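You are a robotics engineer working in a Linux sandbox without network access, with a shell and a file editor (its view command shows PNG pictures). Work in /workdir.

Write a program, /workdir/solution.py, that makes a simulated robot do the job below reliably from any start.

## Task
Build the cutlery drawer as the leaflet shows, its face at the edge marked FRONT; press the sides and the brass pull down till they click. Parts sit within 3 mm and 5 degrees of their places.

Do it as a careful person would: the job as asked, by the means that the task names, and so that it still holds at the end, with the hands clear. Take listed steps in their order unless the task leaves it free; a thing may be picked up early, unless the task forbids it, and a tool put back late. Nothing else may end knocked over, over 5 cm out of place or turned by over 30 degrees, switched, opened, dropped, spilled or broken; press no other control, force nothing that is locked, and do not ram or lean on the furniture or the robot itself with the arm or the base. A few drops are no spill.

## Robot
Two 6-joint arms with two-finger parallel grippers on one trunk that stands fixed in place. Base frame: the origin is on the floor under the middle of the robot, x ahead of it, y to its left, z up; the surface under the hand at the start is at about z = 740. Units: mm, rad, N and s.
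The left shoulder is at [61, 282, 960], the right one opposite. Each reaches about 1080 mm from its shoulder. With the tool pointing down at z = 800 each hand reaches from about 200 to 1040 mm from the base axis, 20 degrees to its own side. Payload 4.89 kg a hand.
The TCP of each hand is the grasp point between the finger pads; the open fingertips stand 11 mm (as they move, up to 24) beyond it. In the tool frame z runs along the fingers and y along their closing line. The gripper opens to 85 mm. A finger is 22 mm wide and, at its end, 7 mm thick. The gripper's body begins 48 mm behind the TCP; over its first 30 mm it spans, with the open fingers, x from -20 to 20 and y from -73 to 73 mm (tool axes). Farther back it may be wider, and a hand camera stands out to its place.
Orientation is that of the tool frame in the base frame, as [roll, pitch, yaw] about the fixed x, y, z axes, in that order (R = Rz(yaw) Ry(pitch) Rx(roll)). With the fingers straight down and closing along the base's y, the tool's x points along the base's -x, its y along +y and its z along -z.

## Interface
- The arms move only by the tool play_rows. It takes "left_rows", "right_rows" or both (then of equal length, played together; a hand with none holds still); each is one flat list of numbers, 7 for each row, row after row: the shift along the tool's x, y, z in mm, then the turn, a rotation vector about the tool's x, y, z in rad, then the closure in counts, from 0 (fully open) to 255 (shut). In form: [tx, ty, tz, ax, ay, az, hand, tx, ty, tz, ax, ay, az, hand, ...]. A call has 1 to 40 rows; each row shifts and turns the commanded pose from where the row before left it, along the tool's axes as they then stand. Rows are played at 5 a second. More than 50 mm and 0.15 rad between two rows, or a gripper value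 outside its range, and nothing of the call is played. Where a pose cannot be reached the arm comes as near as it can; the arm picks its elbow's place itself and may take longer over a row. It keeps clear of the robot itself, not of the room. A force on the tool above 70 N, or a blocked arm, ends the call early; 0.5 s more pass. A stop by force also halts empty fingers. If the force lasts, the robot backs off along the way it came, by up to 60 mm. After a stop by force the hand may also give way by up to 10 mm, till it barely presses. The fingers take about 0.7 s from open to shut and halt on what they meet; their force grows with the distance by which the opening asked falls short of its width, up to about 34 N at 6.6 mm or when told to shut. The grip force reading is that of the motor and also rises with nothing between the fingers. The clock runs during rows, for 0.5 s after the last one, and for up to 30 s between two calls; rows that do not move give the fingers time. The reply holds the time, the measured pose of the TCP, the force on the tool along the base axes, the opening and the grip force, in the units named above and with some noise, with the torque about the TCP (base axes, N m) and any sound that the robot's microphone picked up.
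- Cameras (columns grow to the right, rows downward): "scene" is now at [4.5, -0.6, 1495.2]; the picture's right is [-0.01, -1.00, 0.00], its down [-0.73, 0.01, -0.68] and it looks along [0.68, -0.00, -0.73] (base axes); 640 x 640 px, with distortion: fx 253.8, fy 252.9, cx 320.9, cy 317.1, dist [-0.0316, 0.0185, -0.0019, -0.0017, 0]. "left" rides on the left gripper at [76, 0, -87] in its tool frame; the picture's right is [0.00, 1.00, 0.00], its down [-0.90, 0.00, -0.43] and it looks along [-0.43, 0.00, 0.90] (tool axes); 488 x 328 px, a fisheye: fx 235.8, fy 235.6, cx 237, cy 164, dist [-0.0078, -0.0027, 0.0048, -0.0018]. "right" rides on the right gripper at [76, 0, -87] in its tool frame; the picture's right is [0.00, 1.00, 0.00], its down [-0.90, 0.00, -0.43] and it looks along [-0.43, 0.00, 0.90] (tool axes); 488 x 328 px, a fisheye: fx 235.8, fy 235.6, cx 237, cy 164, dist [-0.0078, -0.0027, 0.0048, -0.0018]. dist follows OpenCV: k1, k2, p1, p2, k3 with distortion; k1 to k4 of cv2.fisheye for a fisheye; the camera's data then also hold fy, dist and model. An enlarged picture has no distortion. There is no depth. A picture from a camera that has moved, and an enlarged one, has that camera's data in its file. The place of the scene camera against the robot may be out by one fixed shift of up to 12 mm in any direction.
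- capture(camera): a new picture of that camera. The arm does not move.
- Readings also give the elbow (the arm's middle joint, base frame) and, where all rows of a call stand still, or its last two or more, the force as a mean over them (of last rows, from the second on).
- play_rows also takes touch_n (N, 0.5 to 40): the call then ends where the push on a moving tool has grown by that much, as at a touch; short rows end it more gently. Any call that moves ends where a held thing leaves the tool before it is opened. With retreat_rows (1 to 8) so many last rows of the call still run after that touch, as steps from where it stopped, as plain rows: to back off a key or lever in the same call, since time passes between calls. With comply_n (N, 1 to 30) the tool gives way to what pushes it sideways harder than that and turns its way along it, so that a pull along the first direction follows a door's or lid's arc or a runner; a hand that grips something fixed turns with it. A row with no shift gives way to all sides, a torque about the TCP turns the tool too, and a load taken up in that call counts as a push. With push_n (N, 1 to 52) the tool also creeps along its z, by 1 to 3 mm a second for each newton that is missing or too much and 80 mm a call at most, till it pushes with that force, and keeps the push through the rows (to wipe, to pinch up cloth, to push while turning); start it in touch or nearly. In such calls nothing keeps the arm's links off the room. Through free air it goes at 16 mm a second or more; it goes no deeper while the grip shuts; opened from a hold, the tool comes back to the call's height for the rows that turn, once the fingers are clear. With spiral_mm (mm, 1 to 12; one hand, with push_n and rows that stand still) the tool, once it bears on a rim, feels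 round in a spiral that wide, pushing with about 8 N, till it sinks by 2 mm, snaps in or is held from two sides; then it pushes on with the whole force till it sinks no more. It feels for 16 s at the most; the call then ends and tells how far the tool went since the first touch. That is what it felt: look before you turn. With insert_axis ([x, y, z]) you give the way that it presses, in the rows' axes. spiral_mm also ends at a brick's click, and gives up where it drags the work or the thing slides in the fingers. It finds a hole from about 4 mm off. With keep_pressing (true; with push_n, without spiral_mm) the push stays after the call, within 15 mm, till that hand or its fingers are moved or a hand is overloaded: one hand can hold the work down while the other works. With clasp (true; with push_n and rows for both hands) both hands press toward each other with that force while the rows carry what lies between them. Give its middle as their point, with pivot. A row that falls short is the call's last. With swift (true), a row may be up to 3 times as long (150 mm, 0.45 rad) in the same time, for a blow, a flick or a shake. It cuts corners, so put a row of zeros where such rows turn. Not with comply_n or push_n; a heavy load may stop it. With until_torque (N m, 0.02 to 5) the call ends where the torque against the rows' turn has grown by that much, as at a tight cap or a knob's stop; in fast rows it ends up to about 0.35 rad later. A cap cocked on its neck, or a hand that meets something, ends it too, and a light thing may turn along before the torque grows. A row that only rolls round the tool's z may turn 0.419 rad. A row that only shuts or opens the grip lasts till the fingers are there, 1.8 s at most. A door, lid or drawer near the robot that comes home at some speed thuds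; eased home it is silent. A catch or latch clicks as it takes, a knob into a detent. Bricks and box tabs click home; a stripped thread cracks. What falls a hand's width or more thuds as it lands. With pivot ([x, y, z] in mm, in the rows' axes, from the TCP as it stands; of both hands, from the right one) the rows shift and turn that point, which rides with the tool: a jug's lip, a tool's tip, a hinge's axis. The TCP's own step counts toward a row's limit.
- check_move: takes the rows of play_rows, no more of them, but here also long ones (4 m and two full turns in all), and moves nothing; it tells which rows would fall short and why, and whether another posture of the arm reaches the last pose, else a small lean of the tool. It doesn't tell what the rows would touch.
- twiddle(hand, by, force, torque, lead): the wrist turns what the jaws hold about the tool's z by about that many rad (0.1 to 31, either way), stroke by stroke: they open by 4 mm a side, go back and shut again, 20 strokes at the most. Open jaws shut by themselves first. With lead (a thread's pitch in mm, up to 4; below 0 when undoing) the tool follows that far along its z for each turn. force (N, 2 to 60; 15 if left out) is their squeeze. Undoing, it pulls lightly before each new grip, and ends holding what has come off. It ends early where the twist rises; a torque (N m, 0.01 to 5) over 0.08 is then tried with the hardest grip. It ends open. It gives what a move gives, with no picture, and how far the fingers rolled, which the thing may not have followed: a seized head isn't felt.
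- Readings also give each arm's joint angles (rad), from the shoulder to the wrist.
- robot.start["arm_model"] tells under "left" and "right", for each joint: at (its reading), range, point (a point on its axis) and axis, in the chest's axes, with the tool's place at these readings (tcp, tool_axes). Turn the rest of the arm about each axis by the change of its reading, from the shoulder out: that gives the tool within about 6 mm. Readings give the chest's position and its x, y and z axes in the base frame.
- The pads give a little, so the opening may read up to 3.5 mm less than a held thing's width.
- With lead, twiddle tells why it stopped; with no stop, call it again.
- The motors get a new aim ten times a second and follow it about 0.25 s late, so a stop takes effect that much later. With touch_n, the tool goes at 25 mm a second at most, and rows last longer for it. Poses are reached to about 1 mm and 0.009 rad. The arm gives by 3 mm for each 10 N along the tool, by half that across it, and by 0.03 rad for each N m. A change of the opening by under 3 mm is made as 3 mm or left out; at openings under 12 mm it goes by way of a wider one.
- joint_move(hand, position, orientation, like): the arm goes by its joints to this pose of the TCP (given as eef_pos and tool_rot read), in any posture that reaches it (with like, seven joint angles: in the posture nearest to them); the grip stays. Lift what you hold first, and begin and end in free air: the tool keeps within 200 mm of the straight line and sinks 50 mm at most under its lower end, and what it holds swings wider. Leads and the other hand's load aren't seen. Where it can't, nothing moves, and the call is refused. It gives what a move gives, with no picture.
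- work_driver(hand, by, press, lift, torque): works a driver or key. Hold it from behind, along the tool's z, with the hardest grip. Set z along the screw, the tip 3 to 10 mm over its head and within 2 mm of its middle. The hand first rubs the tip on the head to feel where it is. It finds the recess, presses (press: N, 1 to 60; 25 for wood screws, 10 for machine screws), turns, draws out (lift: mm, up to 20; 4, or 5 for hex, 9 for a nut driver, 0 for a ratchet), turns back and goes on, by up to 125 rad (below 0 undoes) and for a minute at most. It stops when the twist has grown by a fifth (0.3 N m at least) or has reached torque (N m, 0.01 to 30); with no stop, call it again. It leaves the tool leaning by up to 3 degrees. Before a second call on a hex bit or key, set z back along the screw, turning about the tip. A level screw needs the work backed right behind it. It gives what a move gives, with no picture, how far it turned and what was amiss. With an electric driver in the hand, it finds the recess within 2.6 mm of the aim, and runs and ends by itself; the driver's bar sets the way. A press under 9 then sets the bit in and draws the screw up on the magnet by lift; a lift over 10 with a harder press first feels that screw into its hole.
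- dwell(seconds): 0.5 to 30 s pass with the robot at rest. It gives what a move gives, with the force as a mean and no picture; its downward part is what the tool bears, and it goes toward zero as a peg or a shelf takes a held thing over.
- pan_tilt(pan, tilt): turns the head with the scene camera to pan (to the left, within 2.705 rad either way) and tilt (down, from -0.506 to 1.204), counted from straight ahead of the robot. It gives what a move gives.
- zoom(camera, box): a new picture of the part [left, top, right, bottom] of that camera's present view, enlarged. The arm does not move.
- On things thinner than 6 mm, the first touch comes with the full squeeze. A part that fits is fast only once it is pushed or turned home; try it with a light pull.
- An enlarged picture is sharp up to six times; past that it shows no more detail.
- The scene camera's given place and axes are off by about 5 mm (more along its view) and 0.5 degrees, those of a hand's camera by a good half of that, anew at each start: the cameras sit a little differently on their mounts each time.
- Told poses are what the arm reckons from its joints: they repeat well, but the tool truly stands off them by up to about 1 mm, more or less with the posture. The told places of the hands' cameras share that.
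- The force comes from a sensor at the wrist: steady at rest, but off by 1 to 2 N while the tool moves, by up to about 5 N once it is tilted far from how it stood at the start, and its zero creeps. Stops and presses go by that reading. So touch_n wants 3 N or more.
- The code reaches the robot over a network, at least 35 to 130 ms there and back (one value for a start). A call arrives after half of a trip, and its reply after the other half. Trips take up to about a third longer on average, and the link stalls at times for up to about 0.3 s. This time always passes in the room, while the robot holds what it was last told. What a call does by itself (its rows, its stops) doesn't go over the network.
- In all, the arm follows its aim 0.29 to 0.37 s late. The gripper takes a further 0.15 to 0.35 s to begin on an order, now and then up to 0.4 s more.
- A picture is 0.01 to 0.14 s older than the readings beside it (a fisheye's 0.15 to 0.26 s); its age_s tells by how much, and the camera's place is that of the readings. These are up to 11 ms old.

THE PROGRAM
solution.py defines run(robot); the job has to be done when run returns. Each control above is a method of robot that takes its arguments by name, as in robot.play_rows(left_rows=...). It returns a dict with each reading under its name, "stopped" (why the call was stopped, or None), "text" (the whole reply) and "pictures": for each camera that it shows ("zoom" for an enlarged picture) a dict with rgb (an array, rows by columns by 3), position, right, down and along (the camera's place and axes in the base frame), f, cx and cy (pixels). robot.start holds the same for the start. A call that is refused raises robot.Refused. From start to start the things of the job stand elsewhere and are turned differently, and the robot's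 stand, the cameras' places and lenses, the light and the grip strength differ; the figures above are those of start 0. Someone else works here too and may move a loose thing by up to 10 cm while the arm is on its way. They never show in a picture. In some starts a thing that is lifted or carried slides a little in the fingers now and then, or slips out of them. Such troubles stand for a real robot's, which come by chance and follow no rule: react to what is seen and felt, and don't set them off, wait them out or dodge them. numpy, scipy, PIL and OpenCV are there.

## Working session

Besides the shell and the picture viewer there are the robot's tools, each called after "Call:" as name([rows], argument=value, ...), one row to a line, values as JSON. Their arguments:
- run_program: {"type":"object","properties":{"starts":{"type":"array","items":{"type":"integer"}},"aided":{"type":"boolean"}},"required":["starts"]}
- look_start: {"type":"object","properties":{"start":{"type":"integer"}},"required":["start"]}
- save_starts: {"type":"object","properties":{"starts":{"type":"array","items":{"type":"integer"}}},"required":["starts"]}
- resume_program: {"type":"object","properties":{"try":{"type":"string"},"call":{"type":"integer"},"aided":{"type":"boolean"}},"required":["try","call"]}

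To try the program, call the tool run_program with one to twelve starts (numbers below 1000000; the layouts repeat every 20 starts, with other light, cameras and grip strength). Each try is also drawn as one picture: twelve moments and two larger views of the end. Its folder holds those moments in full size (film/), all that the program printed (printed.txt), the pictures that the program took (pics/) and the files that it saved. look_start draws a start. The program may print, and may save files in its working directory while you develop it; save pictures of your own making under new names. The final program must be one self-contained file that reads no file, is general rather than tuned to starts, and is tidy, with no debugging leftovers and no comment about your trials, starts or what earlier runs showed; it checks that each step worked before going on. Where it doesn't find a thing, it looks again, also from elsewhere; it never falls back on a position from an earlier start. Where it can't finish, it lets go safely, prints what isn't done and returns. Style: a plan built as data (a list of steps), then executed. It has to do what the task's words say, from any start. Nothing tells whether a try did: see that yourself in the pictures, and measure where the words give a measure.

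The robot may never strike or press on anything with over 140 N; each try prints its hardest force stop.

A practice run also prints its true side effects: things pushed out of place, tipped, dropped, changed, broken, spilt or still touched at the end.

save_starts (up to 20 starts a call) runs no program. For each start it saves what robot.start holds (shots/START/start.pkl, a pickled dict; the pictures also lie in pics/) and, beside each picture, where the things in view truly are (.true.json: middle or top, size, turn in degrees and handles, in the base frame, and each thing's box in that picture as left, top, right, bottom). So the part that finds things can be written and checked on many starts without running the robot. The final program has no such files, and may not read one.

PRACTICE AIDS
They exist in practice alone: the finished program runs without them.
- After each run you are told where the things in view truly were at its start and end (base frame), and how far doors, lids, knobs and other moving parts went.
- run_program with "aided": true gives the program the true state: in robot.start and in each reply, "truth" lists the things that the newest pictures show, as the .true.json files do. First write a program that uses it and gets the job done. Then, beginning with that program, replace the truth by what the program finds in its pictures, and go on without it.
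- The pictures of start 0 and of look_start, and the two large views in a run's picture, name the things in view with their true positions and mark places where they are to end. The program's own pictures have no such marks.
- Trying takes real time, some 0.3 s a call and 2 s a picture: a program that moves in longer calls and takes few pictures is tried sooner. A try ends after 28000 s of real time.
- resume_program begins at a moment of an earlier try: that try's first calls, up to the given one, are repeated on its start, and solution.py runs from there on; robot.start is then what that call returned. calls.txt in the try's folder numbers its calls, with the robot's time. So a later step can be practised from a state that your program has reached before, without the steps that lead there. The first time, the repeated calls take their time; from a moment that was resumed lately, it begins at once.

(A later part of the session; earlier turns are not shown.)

```bash
cd /workdir && cat src/70_planning.py
```

```text
# ---------------------------------------------------------------------------------------------
# Planning of grasps, ways and places
# ---------------------------------------------------------------------------------------------

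WIDEST_GRASP = 70.0
GRASP_DEPTHS = (32.0, 24.0, 17.0, 13.5)
GRASP_TILTS = (0.0, -0.17, 0.17, -0.35, 0.35, -0.52, 0.52, -0.7, 0.7)
GRASP_OFFSETS = (0.0, -20.0, 20.0, -40.0, 40.0, -70.0, 70.0)
LEAST_SLOPE, GOOD_SLOPE = 0.3, 0.7
TRAVEL_MARGIN = 20.0


@dataclass
class Grasp:
    """The tool's pose in the part's frame, the width held and the opening to come with."""
    tool: np.ndarray
    width: float
    opening: int
    cost: float


@lru_cache(maxsize=None)
def grasps(name, axis, sign):
    """The grasps that come at the shape along one of its axes, the firmest first."""
    shape, found = SHAPES[name], []
    inward = sign * np.eye(3)[axis]
    for centre, half in zip(shape.holds.centres, shape.holds.halves):
        deepest = 2 * half[axis] - 2
        depths = sorted({min(depth, deepest) for depth in GRASP_DEPTHS})
        for closing, flip in itertools.product({0, 1, 2} - {axis}, (1, -1)):
            width, across = 2 * half[closing], flip * np.eye(3)[closing]
            along = np.cross(across, inward)
            frame = np.eye(4)
            frame[:3] = np.column_stack([along, across, inward, centre - half[axis] * inward])
            for depth, tilt, offset in itertools.product(depths, GRASP_TILTS, GRASP_OFFSETS):
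                if width > WIDEST_GRASP or abs(offset) > max(abs(half @ along) - 25, 0):
                    continue
                tip = shift(offset + depth / 2 * np.tan(tilt), 0, depth - 11 * abs(np.sin(tilt)))
                tool = frame @ tip @ spin(Y, tilt) @ shift(z=-tip_reach(width))
                cost = (6 * abs(tilt) + abs(offset + centre @ along) / 14
                        + abs(centre @ across) / 20 + (depths[-1] - depth) / 7)
                found.append(Grasp(tool, width, int(width + (18 if width > 15 else 14)), cost))
                found.append(Grasp(tool, width, int(width + 8), cost + 1.5))
    return sorted(found, key=lambda grasp: grasp.cost)


def grasps_from_above(part):
    """The grasps along those of the part's axes that slope enough, the firmest first."""
    found = (grasps(part.name, axis, -np.sign(slope))
             for axis, slope in enumerate(part.pose[2, :3]) if abs(slope) > LEAST_SLOPE)
    return sorted(sum(found, []), key=lambda grasp: grasp.cost)


def raised(pose, height):
    return shift(z=height) @ pose


def clearance(boxes, obstacles):
    return min(boxes.gap(obstacles), boxes.lowest() - TABLE)


def free_height(boxes, obstacles, margin):
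    """How far the boxes have to rise to be clear of the obstacles."""
    return next((height for height in np.arange(margin, 200.0, 2.0)
                 if boxes.at(shift(z=height)).gap(obstacles) >= margin), 200.0)


def holder(arms, part):
    return next((arm for arm in arms if arm.load is part), None)


class Spot:
    """A pose at which a part is to be taken or let go, with the obstacles there."""

    def __init__(self, shape, pose, obstacles):
        self.pose, self.own, self.obstacles = pose, shape.boxes.at(pose), obstacles
        self.lift = free_height(self.own, obstacles, 6.0) + 12
        self.least_slope = GOOD_SLOPE if np.abs(pose[2, :3]).max() > 0.97 else LEAST_SLOPE

    def cost(self, arm, grasp):
        """What it costs the arm to use this grasp here; infinite if it can't."""
        tool, strain = self.pose @ grasp.tool, 0.0
        slope = -tool[2, 2]
        for pose in (tool, raised(tool, self.lift), tool @ shift(z=-60)):
            posture = arm.posture(pose)
            strain = max(strain, posture.strain)
            if slope < self.least_slope or not posture.easy:
                return np.inf
        gripper, links = gripper_boxes(grasp.opening), arm.posture(tool).boxes().grown(12)
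        fingers = (gripper + gripper_boxes(round(grasp.width))).at(tool)
        if gripper.at(tool).gap(self.own) < 1 or (fingers + links).lowest() < TABLE + 1:
            return np.inf
        hand = joined(gripper.at(tool @ shift(z=-back)) for back in (0, 20, 45))
        room = (hand + links).gap(self.obstacles, 6.0)
        if room < 1.2:
            return np.inf
        return strain + max(0, 6 - room) / 2 + 25 * max(0, GOOD_SLOPE - slope)


@dataclass
class Transfer:
    """Which arm holds a part, how, and the pose at which it takes it or lets go of it."""
    arm: Arm
    grasp: Grasp
    goal: np.ndarray
    cost: float


def ways_to_hold(arms, obstacles, part):
    """The ways to take the part where it is, the firmest first; or the way it is held."""
    arm = holder(arms, part)
    if arm:
        yield Transfer(arm, replace(arm.grasp, tool=inverse(arm.hold), cost=0.0), part.pose, 0.0)
        return
    spot = Spot(part.shape, part.pose, obstacles)
    for grasp, arm in itertools.product(grasps_from_above(part), arms):
        cost = grasp.cost + spot.cost(arm, grasp)
        if np.isfinite(cost):
            yield Transfer(arm, grasp, part.pose, cost)


def ways_to_seat(arms, obstacles, name, goal):
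    """The ways to hold a part at its goal, or at a pose that is alike."""
    for turn in SHAPES[name].symmetries:
        yield from ways_to_hold(arms, obstacles, Part(name, goal @ turn))


def plan_transfer(arms, world, part, goal, holds=None):
    """The best way to take the part to the goal, or to a pose that is alike; or None."""
    obstacles = world.obstacles(without=[part])
    spots = [Spot(part.shape, goal @ turn, obstacles) for turn in part.shape.symmetries]
    best = Transfer(None, None, None, np.inf)
    for hold in ways_to_hold(arms, obstacles, part) if holds is None else holds:
        arm, grasp = hold.arm, hold.grasp
        if grasp.cost > best.cost:
            break
        for spot in spots:
            turns = [arm.posture(pose @ grasp.tool).turn for pose in (part.pose, spot.pose)]
            cost = hold.cost + spot.cost(arm, grasp) + 0.15 * abs(turns[1] - turns[0])
            if cost < best.cost:
                best = Transfer(arm, grasp, spot.pose, cost)
    return best if best.arm else None


def varied(holds, count):
    """The best of the holds, but only one for each place and slant of a hand."""
    chosen = {}
    for hold in sorted(holds, key=lambda hold: hold.cost):
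        tool = hold.grasp.tool
        mark = *np.rint(tool[:3, :3].ravel() * 2), *np.rint(tool[:3, 3] @ tool[:3, :2] / 15)
        chosen.setdefault((hold.arm.side, *mark), hold)
    return list(chosen.values())[:count]


def plan_meeting(world, part, giver, taker):
    """A pose of the part above the table at which both hands can hold it; None if there is none."""
    tools = giver.grasp.tool, taker.grasp.tool
    across = unit(carry(tools[1], -240 * Z) - carry(tools[0], -240 * Z))
    down = tools[0][:3, 2] + tools[1][:3, 2] - 0.1 * tools[0][:3, 0]
    ahead = unit(np.cross(down, across))
    frame = np.eye(4)
    frame[:3, :3] = np.column_stack([ahead, across, np.cross(ahead, across)])
    facing = spin(Z, np.pi * (giver.arm.sign > 0)) @ inverse(frame)
    obstacles = world.obstacles(without=[part])
    leans = sorted(itertools.product((0, -0.4, 0.4), (0, -0.4, 0.4), (0, -0.4, 0.4, -0.8, 0.8)),
                   key=np.linalg.norm)
    for height, lean, ahead in itertools.product((140, 190, 250), leans, (170, 90)):
        pose = make_pose((world.table[0, 0] + ahead, 0, TABLE + height), lean) @ facing
        sides = []
        for hold in (giver, taker):
            poses = [pose @ hold.grasp.tool @ shift(z=-back) for back in (0, 110)]
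            postures = [hold.arm.posture(tool) for tool in poses]
            if all(posture.easy and posture.strain < 0.5 for posture in postures):
                sides.append((joined(gripper_boxes(hold.grasp.opening).at(tool) for tool in poses),
                              joined(posture.boxes() for posture in postures)))
        if len(sides) == 2 and sides[0][1].gap(sides[1][1]) > 30 and clearance(
                joined([*sides[0], *sides[1], part.shape.boxes.at(pose)]), obstacles) > 30:
            return pose
    return None


def plan_handover(arms, world, part, goal):
    """How one hand takes the part, where it passes it on, and how the other seats it; or None."""
    obstacles = world.obstacles(without=[part])
    pairs = itertools.product(varied(ways_to_hold(arms, obstacles, part), 60),
                              varied(ways_to_seat(arms, obstacles, part.name, goal), 60))
    tried = 0
    for giver, taker in sorted(pairs, key=lambda pair: pair[0].cost + pair[1].cost):
        hands = (joined(gripper_boxes(hold.grasp.opening).at(hold.grasp.tool @ shift(z=-back))
                        for back in (0, 25, 50)) for hold in (giver, taker))
        if giver.arm is not taker.arm and tried < 30 and Boxes.gap(*hands, 13.0) > 12:
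            meeting, tried = plan_meeting(world, part, giver, taker), tried + 1
            if meeting is not None:
                return giver, meeting, taker
    return None


def finished_drawer(steps):
    return SHAPES["bottom"].boxes + joined(SHAPES[step.part].boxes.at(step.seat) for step in steps)


def reach_to_spare(arm, name, pose, lift):
    """The arm's spare reach with the tool pointing down at the part's top, lifted."""
    return arm.posture(look_down(pose[:3, 3] + (SHAPES[name].half[2] + lift) * Z)).spare


def swept(boxes, start, goal):
    """The boxes at several points of a straight push from the start to the goal."""
    return joined(boxes.at(moved_to(start, place))
                  for place in np.linspace(start[:3, 3], goal[:3, 3], 5))


def in_the_way(world, site, steps):
    """The loose parts that would hinder the bottom's way to the site or the work there."""
    path = swept(world.bottom.shape.boxes, world.bottom.pose, site)
    drawer = finished_drawer(steps).at(site)
    return [part for part in world.loose if not world.racked(part)
            and (part.boxes().gap(path) < 12 or part.boxes().gap(drawer, 80) < 50)]


def room_to_build(world, site, steps):
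    """How far the finished drawer would stay from the racks and the leaflet."""
    return finished_drawer(steps).at(site).gap(world.obstacles(without=world.parts))


def rehearse(arms, world, site, steps):
    """The cost of all transfers with the bottom at the site."""
    world, total = world.imagined(), 0.0
    for part in in_the_way(world, site, steps):
        part.pose = None
    world.set_drawer(site)
    for step in steps:
        part, goal = world.next_part(step.part), site @ step.seat
        if not any(ways_to_seat(arms, world.obstacles(without=[part]), part.name, goal)):
            total += 100
        elif part.pose is not None:
            transfer = plan_transfer(arms, world, part, goal)
            total += min(transfer.cost if transfer else np.inf, 20 if world.racked(part) else 8)
        part.pose, part.seat = goal, step.seat
    return total


def plan_site(arms, world, steps):
    """Where on the table the arms can best build the drawer."""
    start, finished, bottom = world.bottom.pose, finished_drawer(steps), world.bottom.shape.boxes
    movable = [part for part in world.loose if not world.racked(part)]
    fixed = world.obstacles(without=[world.bottom, *movable])
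    room = min(bottom.at(start).gap(fixed) - 2, 10)
    fetchers = {part.name: [arm for arm in arms if reach_to_spare(arm, part.name, part.pose, 0) > 0]
                for part in world.loose if part not in movable}
    options = []
    for dx, dy in itertools.product(range(0, -300, -12), range(-120, 121, 20)):
        site = shift(dx, dy) @ start
        overhang = world.table[0, 0] - bottom.at(site).corners()[..., 0].min()
        if (dx or dy) and (overhang > 15 or swept(bottom, start, site).gap(fixed) < room):
            continue
        spares = np.array([max(reach_to_spare(arm, step.part, site @ step.seat, 70)
                               for arm in fetchers.get(step.part) or arms) for step in steps])
        cost = (np.sum(np.maximum(25 - spares, 0) ** 2) / 600 + max(0, overhang + 10) / 12
                + max(0, 40 - finished.at(site).gap(fixed)) / 8 + np.hypot(dx, dy) / 100
                + max(0, 16 - room_to_build(world, site, steps))
                + 2 * bool(dx or dy) + 3 * len(in_the_way(world, site, steps)))
        options.append((cost, site))
    options.sort(key=lambda option: option[0])
    best, least = start, np.inf
    for cost, site in options[:40:2]:
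        if cost > options[0][0] + (least - 20) / 4 + 1:
            break
        total = cost + rehearse(arms, world, site, steps)
        if total < least:
            best, least = site, total
    return best


def plan_parking(arms, world, part, keep_clear, onward=None):
    """A transfer that sets the part down, as it stands, at a free spot; if an onward goal is
    given, at one from which it can be taken there."""
    obstacles = world.obstacles(without=[part])
    holds = varied(ways_to_hold(arms, obstacles, part), 40)
    holds.sort(key=lambda hold: hold.grasp.cost)
    arm = holder(arms, part)
    rest = moved_to(squared(POINT_DOWN @ arm.hold if arm else part.pose), (0, 0, 0))
    rest = spin(Z, heading(part.pose) - heading(rest)) @ rest
    rest = raised(rest, TABLE - part.shape.boxes.at(rest).lowest())
    topples = part.shape.hull.at(rest).lowest() > TABLE + 1
    seatings = holds if onward is None else list(ways_to_seat(arms, obstacles, part.name, onward))
    if not holds or not seatings or (topples and onward is not None):
        return None
    bases = [np.array([arm.base[:2] for arm in {way.arm for way in ways}])
             for ways in (holds, seatings)]
    spots = []
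    for x, y in itertools.product(range(440, 960, 25), range(-700, 701, 35)):
        remoteness = max(np.linalg.norm(group - (x, y), axis=1).min() for group in bases)
        cost = np.linalg.norm(part.pose[:2, 3] - (x, y)) + 2 * max(0, remoteness - 750)
        if remoteness < 950:
            spots += [(cost + 30 * abs(turn), x, y, turn) for turn in np.arange(-3, 5) * np.pi / 4]

    def leads_on(pose):
        holds_there = ways_to_hold(arms, obstacles, Part(part.name, pose))
        return plan_transfer(arms, world, part, onward, holds_there) is not None

    taken = obstacles + keep_clear
    for margin in (65.0, 40.0, 25.0):
        poses = (shift(x, y) @ spin(Z, turn) @ rest for _, x, y, turn in sorted(spots))
        free = (pose for pose in poses for boxes in [part.shape.hull.at(pose)]
                if world.on_table(boxes, 25) and boxes.gap(taken, margin) == margin)
        for pose in itertools.islice(free, 0, 180, 3):
            transfer = plan_transfer(arms, world, part, pose, holds)
            if transfer and (onward is None or leads_on(transfer.goal)):
                return transfer
    return None


def toward_base(arm, place):
    return unit((arm.base - place) * (1, 1, 0))


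def leaning_out(arm, place, lean, turn, aside=0.0):
    """The tool at a place, pointing down but for leans away from the arm's base and aside."""
    outward = -toward_base(arm, place)
    tool = look_down((0, 0, 0), np.arctan2(outward[1], outward[0]) + turn)
    return moved_to(make_pose(turn=lean * np.cross(outward, Z) + aside * outward) @ tool, place)


def viewpoint(arm, target, distance, turn, obstacles):
    """A pose of the tool, well above the table, from which its camera looks at the target."""
    moving = arm.moving() if arm.load else gripper_boxes(FULL_OPENING)
    for lean in np.arange(0, 0.85, 0.05):
        pose = leaning_out(arm, target, lean, turn)
        pose = moved_to(pose, 2 * target - carry(pose @ CAMERA_MOUNT, distance * Z))
        pose = raised(pose, max(0, TABLE + 138 - moving.at(pose).lowest()))
        if arm.posture(pose).easy and moving.at(pose).gap(obstacles) > 25:
            return pose
    return None


def plan_fingertip(arms, places, obstacles):
    """An arm and a pose that sets its shut fingertips on the first of the places, with room to
    carry them on to the others; None if there is none."""
    options = []
    for arm, lean, aside, turn in itertools.product(
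            arms, np.arange(7) / 10, (0, -0.3, 0.3), np.arange(-4, 5) / 2):
        pose = leaning_out(arm, places[0], lean, turn, aside) @ shift(z=-tip_reach(0))
        poses = [shift(*(place - places[0])) @ pose for place in places]
        postures = [arm.posture(raised(pose, height)) for pose in poses for height in (-15, 30)]
        if all(posture.easy for posture in postures):
            hand = joined(gripper_boxes(0).at(raised(pose, 8)) for pose in poses)
            room = (hand + postures[0].boxes().grown(8)).gap(obstacles, 6.0)
            cost = (8 * np.hypot(lean, aside) + max(posture.strain for posture in postures) - room
                    + 0.1 * abs(postures[0].turn - arm.posture(arm.pose).turn)
                    + np.linalg.norm(arm.pose[:3, 3] - places[0]) / 400)
            options += [(cost, arm, pose)] if room > 0 else []
    return min(options, key=lambda option: option[0])[1:] if options else None


def top_of(part):
    """The middle of the part's upper face."""
    return part.pose[:3, 3] + part.shape.half[np.abs(part.pose[2, :3]).argmax()] * Z


def plan_drag(arms, world, part):
    """A shift over the table that brings a part to where it is easier to take; or None."""
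    obstacles, boxes, options = world.obstacles(without=[part]), part.shape.hull, []
    room = min(part.boxes().gap(obstacles) - 1, 12)

    def cost_at(pose):
        holds = ways_to_hold(arms, obstacles.grown(8), Part(part.name, pose))
        return min((hold.cost for hold in itertools.islice(holds, 8)), default=np.inf)

    for angle, length in itertools.product(np.arange(12) * np.pi / 6, (50, 90, 140)):
        way = length * spin(Z, angle)[:3, 0]
        goal = shift(*way) @ part.pose
        path = swept(boxes, part.pose, goal)
        if world.on_table(boxes.at(goal), 25) and path.gap(obstacles) >= room:
            options.append((cost_at(goal) + length / 100, way))
    top, present = top_of(part), cost_at(part.pose)
    return next((way for cost, way in sorted(options, key=lambda option: option[0])
                 if cost < present and plan_fingertip(arms, [top, top + way], obstacles)), None)


def within_reach(arm, pose):
    """The pose, drawn toward the arm's base till the arm reaches it."""
    for distance in range(0, 400, 10):
        nearer = shift(*(distance * toward_base(arm, pose[:3, 3]))) @ pose
        if arm.posture(nearer).spare > 8:
            return nearer
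    return pose


def plan_route(arm, goal, obstacles):
    """Poses to go through to the goal, low but clear of the obstacles; None if there are none."""
    start, moving = arm.aim, arm.moving()
    ends = [(end[:3, 3], max(clearance(moving.at(end), obstacles), 0)) for end in (start, goal)]

    def free(pose):
        posture = arm.posture(pose)
        wanted = min(gap - 1 + max(0, np.linalg.norm(pose[:3, 3] - place) - 60) / 4
                     for place, gap in ends)
        return (posture.feasible and posture.boxes().gap(obstacles) > 10
                and clearance(moving.at(pose), obstacles) >= min(wanted, TRAVEL_MARGIN))

    def passable(corners):
        ways = (arm.way(first, second, 25.0, 0.12) for first, second in zip(corners, corners[1:]))
        return all(free(pose) for way in ways for pose in way)

    def routes():
        yield [goal]
        heights = np.arange(min(start[2, 3], goal[2, 3]), 1150, 12.0)
        overheads = [[within_reach(arm, raised(end, max(0, height - end[2, 3])))
                      for end in (start, goal)] for height in heights]
        for first, last in overheads:
            way = arm.way(first, last)
            middle = way[len(way) // 2]
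            yield [first, last, goal]
            yield [first, shift(*(100 * toward_base(arm, middle[:3, 3]))) @ middle, last, goal]
        random = np.random.default_rng(0)
        for first, last in random.choice(overheads + [[start, goal]], 150):
            turned, moved = random.choice([first, *arm.way(first, last)], 2)
            detour = moved_to(turned, moved[:3, 3] + random.uniform((-200, -200, 0), 200))
            yield [first, detour, last, goal]

    return next((corners for corners in routes() if passable([start, *corners])), None)
```

```bash
cd /workdir && cat src/80_survey.py
```

```text
# ---------------------------------------------------------------------------------------------
# Finding things
# ---------------------------------------------------------------------------------------------

SURE, LIKELY, DOUBTFUL = 0.72, 0.6, 0.48
FLOATING = (12.0, 12.0, 12.0, 0.01, 0.01, 0.06)
CLOSE = (4.0, 4.0, 2.0, 0.03, 0.03, 0.04)
STANDING = (6.0, 6.0, 0.05, 0.002, 0.002, 0.06)
SLIDING = (5.0, 5.0, 0.3, 0.001, 0.001, 0.03)
POSTURE_ERROR = (0.7, 0.7, 0.6, 0.0005, 0.0005, 0.001)
SEARCH_ORDER = ("inner front", "back", "face", "till", "right side", "left side", "cross divider",
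                "long divider", "short divider", "pull")


def usual_rests(name):
    """How the part stands on the table or in a rack."""
    half = SHAPES[name].half
    return [shift(z=TABLE + floor + half[2]) for floor in (0, RACK_FLOOR)[:1 + (half[1] < 10)]]


def odd_rests(name, floors):
    """How the thing may lie or lean, rolled about its length, at these heights above the table."""
    shape = SHAPES[name]
    rolls = np.arange(4 if len(shape.symmetries) > 2 else 8) * np.pi / 4
    return [shift(z=TABLE + floor - shape.boxes.at(spin(X, roll)).lowest()) @ spin(X, roll)
            for roll in rolls for floor in floors]


def rivals(world, part):
    """The names of the parts, not yet found, that this one may be taken for."""
    return [other.name for other in world.parts
            if other.pose is None and other.name == LOOKALIKES.get(part.name)]


def search(world, part, pictures, rests, spread, region):
    """The best finding of the part in a region of the table, or None."""
    known = world.solids(without=[part]).grown(1.5)
    poses = candidates(pictures, part.shape, rests, spread, known, region, 6)
    return identify(part.name, poses, pictures, spread, known, rivals(world, part))


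def search_upright(world, part, pictures, region):
    return search(world, part, pictures, usual_rests(part.name), RESTING, region)


def search_fallen(world, part, pictures, region, floors=(4,)):
    return search(world, part, pictures, odd_rests(part.name, floors), LEANING, region)


def tiles(cell):
    """Enlarged pictures of the whole table."""
    (front, right), (_, left) = cell.world.table
    return [cell.from_afar(np.array([front + 270, y, TABLE]), 280)
            for y in np.linspace(right + 190, left - 190, 5)]


def sweep(cell):
    """Pictures from the hands, of one piece of the table after the other."""
    for x, y in ((780, 350), (780, -350), (1000, -380), (1000, 380), (560, 400), (560, 0),
                 (560, -400), (950, 0), (850, -600), (850, 600)):
        place = np.array([x, y, TABLE])
        picture = cell.view(cell.nearest(place)[0], place, 330)
        if picture:
            yield picture


def ink(picture, pose, known):
    """The shares of print and of hidden spots on the strip where the word FRONT would be."""
    points = carry(pose, np.mgrid[-70:70:1.0, -105:-65:1.0, 6:7].transpose(1, 2, 3, 0)[:, :, 0])
    pixels = picture.project(points)
    hidden = (known + picture.arms.grown(4)).hide(picture.eye, points.reshape(-1, 3))
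    seen = picture.shows(pixels) & ~hidden.reshape(points.shape[:2])
    light = picture.sample(picture.smooth.mean(2), pixels)
    ground = cv2.morphologyEx(light, cv2.MORPH_CLOSE, np.ones((11, 11), np.uint8))
    return np.mean(seen & (light < 0.87 * ground)), np.mean(~seen)


def turn_to_front(world, pictures):
    """Turn the bottom's frame so that the printed edge is its front; returns whether the print
    itself was seen."""
    known = world.solids(without=[world.bottom]).grown(5)
    poses = [world.bottom.pose, world.bottom.pose @ HALF_TURN["z"]]
    shares = np.array([np.mean([ink(picture, pose, known) for picture in pictures], 0)
                       for pose in poses])
    world.bottom.pose = poses[np.argmax(shares @ (1, 0.01))]
    return shares[:, 0].max() > 0.015


def lying(pose):
    """The bottom's pose, laid flat on the table."""
    return shift(*pose[:2, 3], TABLE + SHAPES["bottom"].half[2]) @ spin(Z, heading(pose))


def fit_hand_mounts(pictures, pose):
    """Fit the bottom, from this pose on, and the mounts of the hands' cameras to the pictures."""
    shape, estimate = SHAPES["bottom"], Estimate(pose, (15, 15, 0.3, 0.001, 0.001, 0.05))
    mounts = list(dict.fromkeys(picture.mount for picture in pictures))
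    for mount in mounts:
        mount.adjust(-mount.change)
    sightings = [Sighting(picture, shape, estimate, Boxes()) for picture in pictures]
    fit(sightings, [estimate], (30, 15, 8))
    fit(sightings, [estimate, *mounts], (8, 4, 2))
    for sighting in sightings:
        sighting.estimate = Estimate(estimate.pose, POSTURE_ERROR)
    fit(sightings, [*(sighting.estimate for sighting in sightings), *mounts], (4, 2, 1))
    return judge(pictures, shape, estimate.pose, Boxes())


def calibrate(cell, far_pictures):
    """Find the bottom, and on it how the cameras sit on their mounts.  Returns the pictures."""
    world, bottom, scene = cell.world, cell.world.bottom, cell.mounts["scene"]
    seen = search(world, bottom, far_pictures, usual_rests("bottom"), FLOATING, world.table)
    if not seen or seen.score < 0.3:
        raise Setback("the drawer's bottom isn't to be seen")
    bottom.pose = lying(seen.pose)
    views = [cell.view(arm, bottom.pose[:3, 3], distance, arm.sign * turn) for arm in cell.arms
             for distance, turn in ((330, -0.3), (280, -1.4), (250, 0.9))]
    pictures = [picture for picture in views if picture]
    crosswise = bottom.pose, bottom.pose @ spin(Z, np.pi / 2)
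    finding = fit_hand_mounts(
        pictures, max(crosswise, key=lambda pose: fit_hand_mounts(pictures, pose).evidence))
    if finding.score < 0.3:
        raise Setback("the hands' cameras don't show the drawer's bottom where it seemed to be")
    bottom.pose = finding.pose
    scene.adjust(np.r_[(bottom.pose - seen.pose)[:3, 3] @ cell.overview.told[:3, :3], 0, 0, 0])
    fit([Sighting(picture, bottom.shape, Estimate(bottom.pose, RESTING), Boxes())
         for picture in far_pictures], [scene], (8, 4, 2, 1))
    return pictures


def find_leaflet(world, picture):
    """The leaflet leans away from the robot; find where its white foot meets the table."""
    half = world.leaflet.shape.half
    rest = shift(z=TABLE + 6) @ spin(X, -0.62) @ shift(z=half[2])
    rim = np.array([(x, 0, -1) for x in np.linspace(-1, 1, 12)]
                   + [(x, 0, z) for x in (-1, 1) for z in np.linspace(-0.9, -0.5, 4)])
    turns = np.array([spin(Z, yaw - np.pi / 2) @ rest for yaw in np.linspace(-0.3, 0.3, 13)])
    (front, right), (rear, left) = world.table
    places = np.mgrid[front + 200:rear:10, right + 250:left - 250:15, 0:1].reshape(3, -1).T
    rates = np.zeros((len(turns), len(places)))
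    for (colour, margin), (row, turn) in itertools.product((("white", -8), ("table", 12)),
                                                           enumerate(turns)):
        pixels = picture.project(places[:, None] + carry(turn, rim * (half + margin)))
        rates[row] += picture.sample(np.uint8(picture.colours[colour]), pixels).mean(1)
    row, column = np.unravel_index(rates.argmax(), rates.shape)
    pose = shift(*places[column]) @ turns[row]
    finding = refine([picture], world.leaflet.shape, pose, RESTING, Boxes(), (12, 6))
    world.leaflet.pose = finding.pose


def sunk(world, part, pictures, above):
    """The finding of the part somewhere straight under a pose, or None."""
    known = world.solids(without=[part])
    poses = (raised(squared(above), -drop) for drop in range(0, 200, 5))
    poses = itertools.takewhile(
        lambda pose: clearance(part.shape.boxes.at(pose), known.grown(-3)) > -3, poses)
    poses = sorted(poses, key=lambda pose: -judge(pictures, part.shape, pose, known).score)
    return identify(part.name, poses[:3], pictures, LEANING, known, rivals(world, part))


def improved(world, part, pictures, finding):
    """A part that leans on something may be fitted on one side only; tip it while that helps."""
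    known = world.solids(without=[part]).grown(1.5)
    while finding and 0.35 < finding.score < 0.85:
        poses = tipped(pictures, part.shape, finding.pose, known)
        other = identify(part.name, poses, pictures, LEANING, known, rivals(world, part))
        if not other or other.score < finding.score + 0.03 or other.merit < finding.merit:
            break
        finding = other
    return finding


def search_around(world, part, pictures, near):
    """The best finding of a part that stands, or has fallen, near a pose; or None."""
    region, drawer = world.around(near[:3, 3], 260), world.drawer().boxes.at(world.bottom.pose)
    by_drawer = len(world.built) > 1 and part.shape.hull.at(near).gap(drawer, 150) < 150
    floors = (4, 22, 57, 80) if by_drawer else (4, 22)
    findings = [sunk(world, part, pictures, near), search_upright(world, part, pictures, region),
                search_fallen(world, part, pictures, region, floors)]
    log('   found', [f and (round(f.score, 2), round(f.merit)) for f in findings])
    return improved(world, part, pictures, likeliest(findings))


def look_for(cell, part, near):
    """Look for a part near a pose, from more and more sides and each time at the best finding
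    so far; returns whether it was found."""
    place, pictures = np.r_[near[:2, 3], TABLE + 20], []
    for choice, turn, least in ((0, 0.0, SURE), (0, 1.3, LIKELY), (1, 0.0, LIKELY),
                                (0, -1.3, DOUBTFUL)):
        arm = cell.nearest(place)[choice]
        picture = cell.view(arm, place, 300, turn)
        if picture:
            close_by = surroundings(place, part.shape.half[0] + 90)
            pictures += [picture, cell.zoom(arm.side, picture, close_by),
                         cell.from_afar(place, 260)]
            finding = search_around(cell.world, part, pictures, near)
            if finding and finding.score > 0.4:
                in_view = np.linalg.norm(finding.pose[:3, 3] - place) < 100
                if cell.world.accept(part, finding, least if in_view else SURE):
                    return True
                place = finding.pose[:3, 3]
    return False


def find_parts(cell, pictures):
    """Find the missing parts, the plainest first.  What is unsure is looked at from close by."""
    world, more = cell.world, sweep(cell)

    def missing():
        return [part for name in SEARCH_ORDER for part in world.parts
                if part.name == name and part.pose is None]

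    for count in (2, 4, 4):
        pictures = pictures + list(itertools.islice(more, count if missing() else 0))
        for part in missing():
            world.accept(part, search_upright(world, part, pictures, world.table), SURE)
        for part in missing():
            finding = search_upright(world, part, pictures, world.table)
            if not world.accept(part, finding, SURE):
                finding = likeliest([finding, search_fallen(world, part, pictures, world.table)])
                if finding and not world.accept(part, finding, SURE) and finding.score > 0.4:
                    look_for(cell, part, finding.pose)


def rack_goes_on(slot, pictures, known):
    """Whether the pictures show the long edges of a rack at this slot."""
    along = slot.axes[0][:, 0]
    points = slot.centres[0] + RACK_HEIGHT / 2 * Z + np.outer(np.linspace(-50, 50, 12), along)
    edges = Edges(points, np.tile(along, (12, 1)), np.tile(20 * Z, (12, 2, 1)), np.zeros(12, bool))
    clarities = [picture.match(seen, 10)[2] for picture in pictures
                 for seen in [picture.visible(edges, known)] if len(seen.points)]
    return len(clarities) > 0 and np.concatenate(clarities).mean() > 0.6


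def map_racks(world, pictures):
    """Note the racks under the parts, with their empty slots."""
    known = world.solids().grown(12)
    for slot in (rack_slot(part.shape, part.pose) for part in world.loose):
        if not len(slot) or slot.gap(world.bottom.boxes()) < -5:
            continue
        world.racks += slot
        for step in (-20 * slot.axes[0][:, 1], 20 * slot.axes[0][:, 1]):
            beyond = (slot.at(shift(*(count * step))) for count in range(1, 6))
            world.racks += joined(itertools.takewhile(
                lambda empty: rack_goes_on(empty, pictures, known), beyond))


def map_table(world, pictures):
    """Note how far the table's top reaches."""
    xs, ys = np.arange(300.0, 1400.0, 10.0), np.arange(-950.0, 951.0, 10.0)
    spots = np.stack(np.meshgrid(xs, ys, [TABLE], indexing="ij"), -1)[:, :, 0]
    bare = np.zeros(spots.shape[:2], np.uint8)
    for picture in pictures:
        pixels = picture.project(spots)
        bare |= picture.shows(pixels) & picture.sample(np.uint8(picture.colours["table"]), pixels)
    bare = cv2.morphologyEx(bare, cv2.MORPH_OPEN, np.ones((4, 4), np.uint8))
    labels = cv2.connectedComponents(bare)[1]
    top = (labels > 0) & (np.bincount(labels.ravel())[labels] > 400)
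    rows, columns = xs[top.sum(1) > 15], ys[top.sum(0) > 12]
    if min(len(rows), len(columns)) < 40:
        raise Setback("the table isn't to be seen")
    world.table = np.array([[rows[0] + 22, columns[0]], [rows[-1], columns[-1]]])


def survey(cell):
    """Find everything on the table."""
    world = cell.world
    for arm in cell.arms:
        cell.rest(arm)
    whole = cell.from_afar(np.array([750.0, 0.0, TABLE]), 760)
    map_table(world, [whole])
    far_pictures = tiles(cell)
    near_pictures = calibrate(cell, far_pictures)
    map_table(world, [whole])
    find_leaflet(world, whole)
    find_parts(cell, far_pictures + near_pictures[::3])
    turn_to_front(world, near_pictures)
    map_racks(world, far_pictures)


def find(cell, part):
    """Find a part that isn't where it was: first near there, then anywhere."""
    if part.last_pose is None or not look_for(cell, part, part.last_pose):
        for arm in cell.arms:
            cell.rest(arm)
        find_parts(cell, tiles(cell))
    if part.pose is None:
        raise Setback(f"the {part.name} isn't to be seen")


def find_lost(cell):
    for part in cell.world.parts:
        if part.pose is None and part.last_pose is not None:
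            find(cell, part)


def confirm(world, part, pictures, earlier=()):
    """Measure a loose part from close by, and make sure that it is what and where it was."""
    twins = [other for other in world.loose if other.name == LOOKALIKES.get(part.name)]
    known, before = world.solids(without=[part]).grown(1.5), part.pose
    names = [twin.name for twin in twins]
    starts = (before, CLOSE), (world.settled(part.shape, squared(before)), STANDING)
    finding, square = (identify(part.name, [pose], [*earlier, *pictures], spread, known, names)
                       for pose, spread in starts)
    if square and (not finding or square.score > finding.score - 0.05):
        finding = square
    log('   scores', finding and (round(finding.score, 2), round(judge(pictures, part.shape, finding.pose, known).score, 2)))
    if not finding or judge(pictures, part.shape, finding.pose, known).score < 0.42:
        for unsure in [part] + ([] if finding else twins):
            unsure.lose()
        raise Setback(f"the {part.name} isn't where it was")
    part.pose = nearest_alike(part.shape, world.settled(part.shape, finding.pose), before)
    if apart(part.shape, part.pose, before) > 12:
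        raise Setback(f"the {part.name} stands otherwise than it seemed")


def measure_drawer(world, pictures, mounts=()):
    """Fit the drawer, as far as it is built, and the given mounts to the pictures; search them
    if the drawer has moved.  Returns its sightings."""
    shape, before = world.drawer(), lying(world.bottom.pose)
    known = world.solids(without=world.built).grown(3)
    finding = refine(pictures, shape, before, SLIDING, known, (5.0, 2.5, 1.2, 0.8), mounts)
    if finding.score < SURE:
        poses = candidates(pictures, shape, usual_rests("bottom"), RESTING, known,
                           world.around(before[:3, 3], 330), 4)
        poses = [lying(nearest_alike(shape, pose, before)) for pose in poses]
        poses += [before @ shift(*way) for way in 12 * np.array([X, -X, Y, -Y])]
        finding = max([finding] + [refine(pictures, shape, pose, SLIDING, known) for pose in poses],
                      key=lambda found: found.score)
    log('   drawer %.2f' % finding.score)
    close_by = judge(pictures[:1], shape, finding.pose, known)
    world.drawer_doubted = max(finding.score, close_by.score) < 0.4
    if world.drawer_doubted:
        raise Setback("the drawer isn't where it was")
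    world.set_drawer(lying(finding.pose))
    estimate = Estimate(world.bottom.pose, SLIDING)
    return [Sighting(picture, shape, estimate, known) for picture in pictures]


def look_at_drawer(cell):
    """Measure the drawer from above, or from afar if no hand gets there; returns the pictures."""
    place = cell.world.bottom.pose[:3, 3]
    views = (cell.view(arm, place, 290) for arm in cell.nearest(place))
    pictures = [next(filter(None, views), None) or cell.from_afar(place, 300)]
    measure_drawer(cell.world, pictures)
    return pictures


@dataclass
class Refit:
    """A way to fit a part anew: how far the fit may stray, the changes to start it from, round
    by round, and the rating that makes a wider one needless."""
    spread: tuple
    rounds: list
    enough: float = SURE

    def apply(self, part, pictures, known, pivot):
        """How well the pictures bear out the best fit, and its sightings."""
        best = part.pose
        for changes in self.rounds:
            fits = []
            for change in changes:
                estimate = Estimate(pivot @ change @ inverse(pivot) @ best, self.spread, pivot)
                sightings = [Sighting(picture, part.shape, estimate, known) for picture in pictures]
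                fit(sightings, [estimate])
                score = judge(pictures, part.shape, estimate.pose, known).score
                fits.append((score - apart(part.shape, estimate.pose, part.pose) / 800, sightings))
            rating, sightings = max(fits, key=lambda fitted: fitted[0])
            best = sightings[0].estimate.pose
        return rating, sightings


def measure_part(world, part, pictures, pivot, refits, drawer):
    """Fit the part about the pivot, more and more widely while it fits badly, and then together
    with the drawer's sightings and the cameras' mounts.  A wider fit counts only if it is better
    on the whole and hardly worse in any picture.  Returns how well the part fits."""
    known, rating, shares = world.solids(without=[part]).grown(0.5), -np.inf, 0.0
    for refit in refits:
        new_rating, new_sightings = refit.apply(part, pictures, known, pivot)
        new_shares = np.array([judge([picture], part.shape, new_sightings[0].estimate.pose,
                                     known).score for picture in pictures])
        if new_rating > rating + 0.08 and np.all(new_shares > shares - 0.18):
            rating, sightings, shares = new_rating, new_sightings, new_shares
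        if rating > refit.enough:
            break
    unknowns = [estimate for sighting in sightings + drawer
                for estimate in (sighting.estimate, sighting.picture.mount)]
    fit(sightings + drawer, list(dict.fromkeys(unknowns)))
    part.pose = sightings[0].estimate.pose
    if drawer:
        world.set_drawer(level(drawer[0].estimate.pose))
    return rating
```

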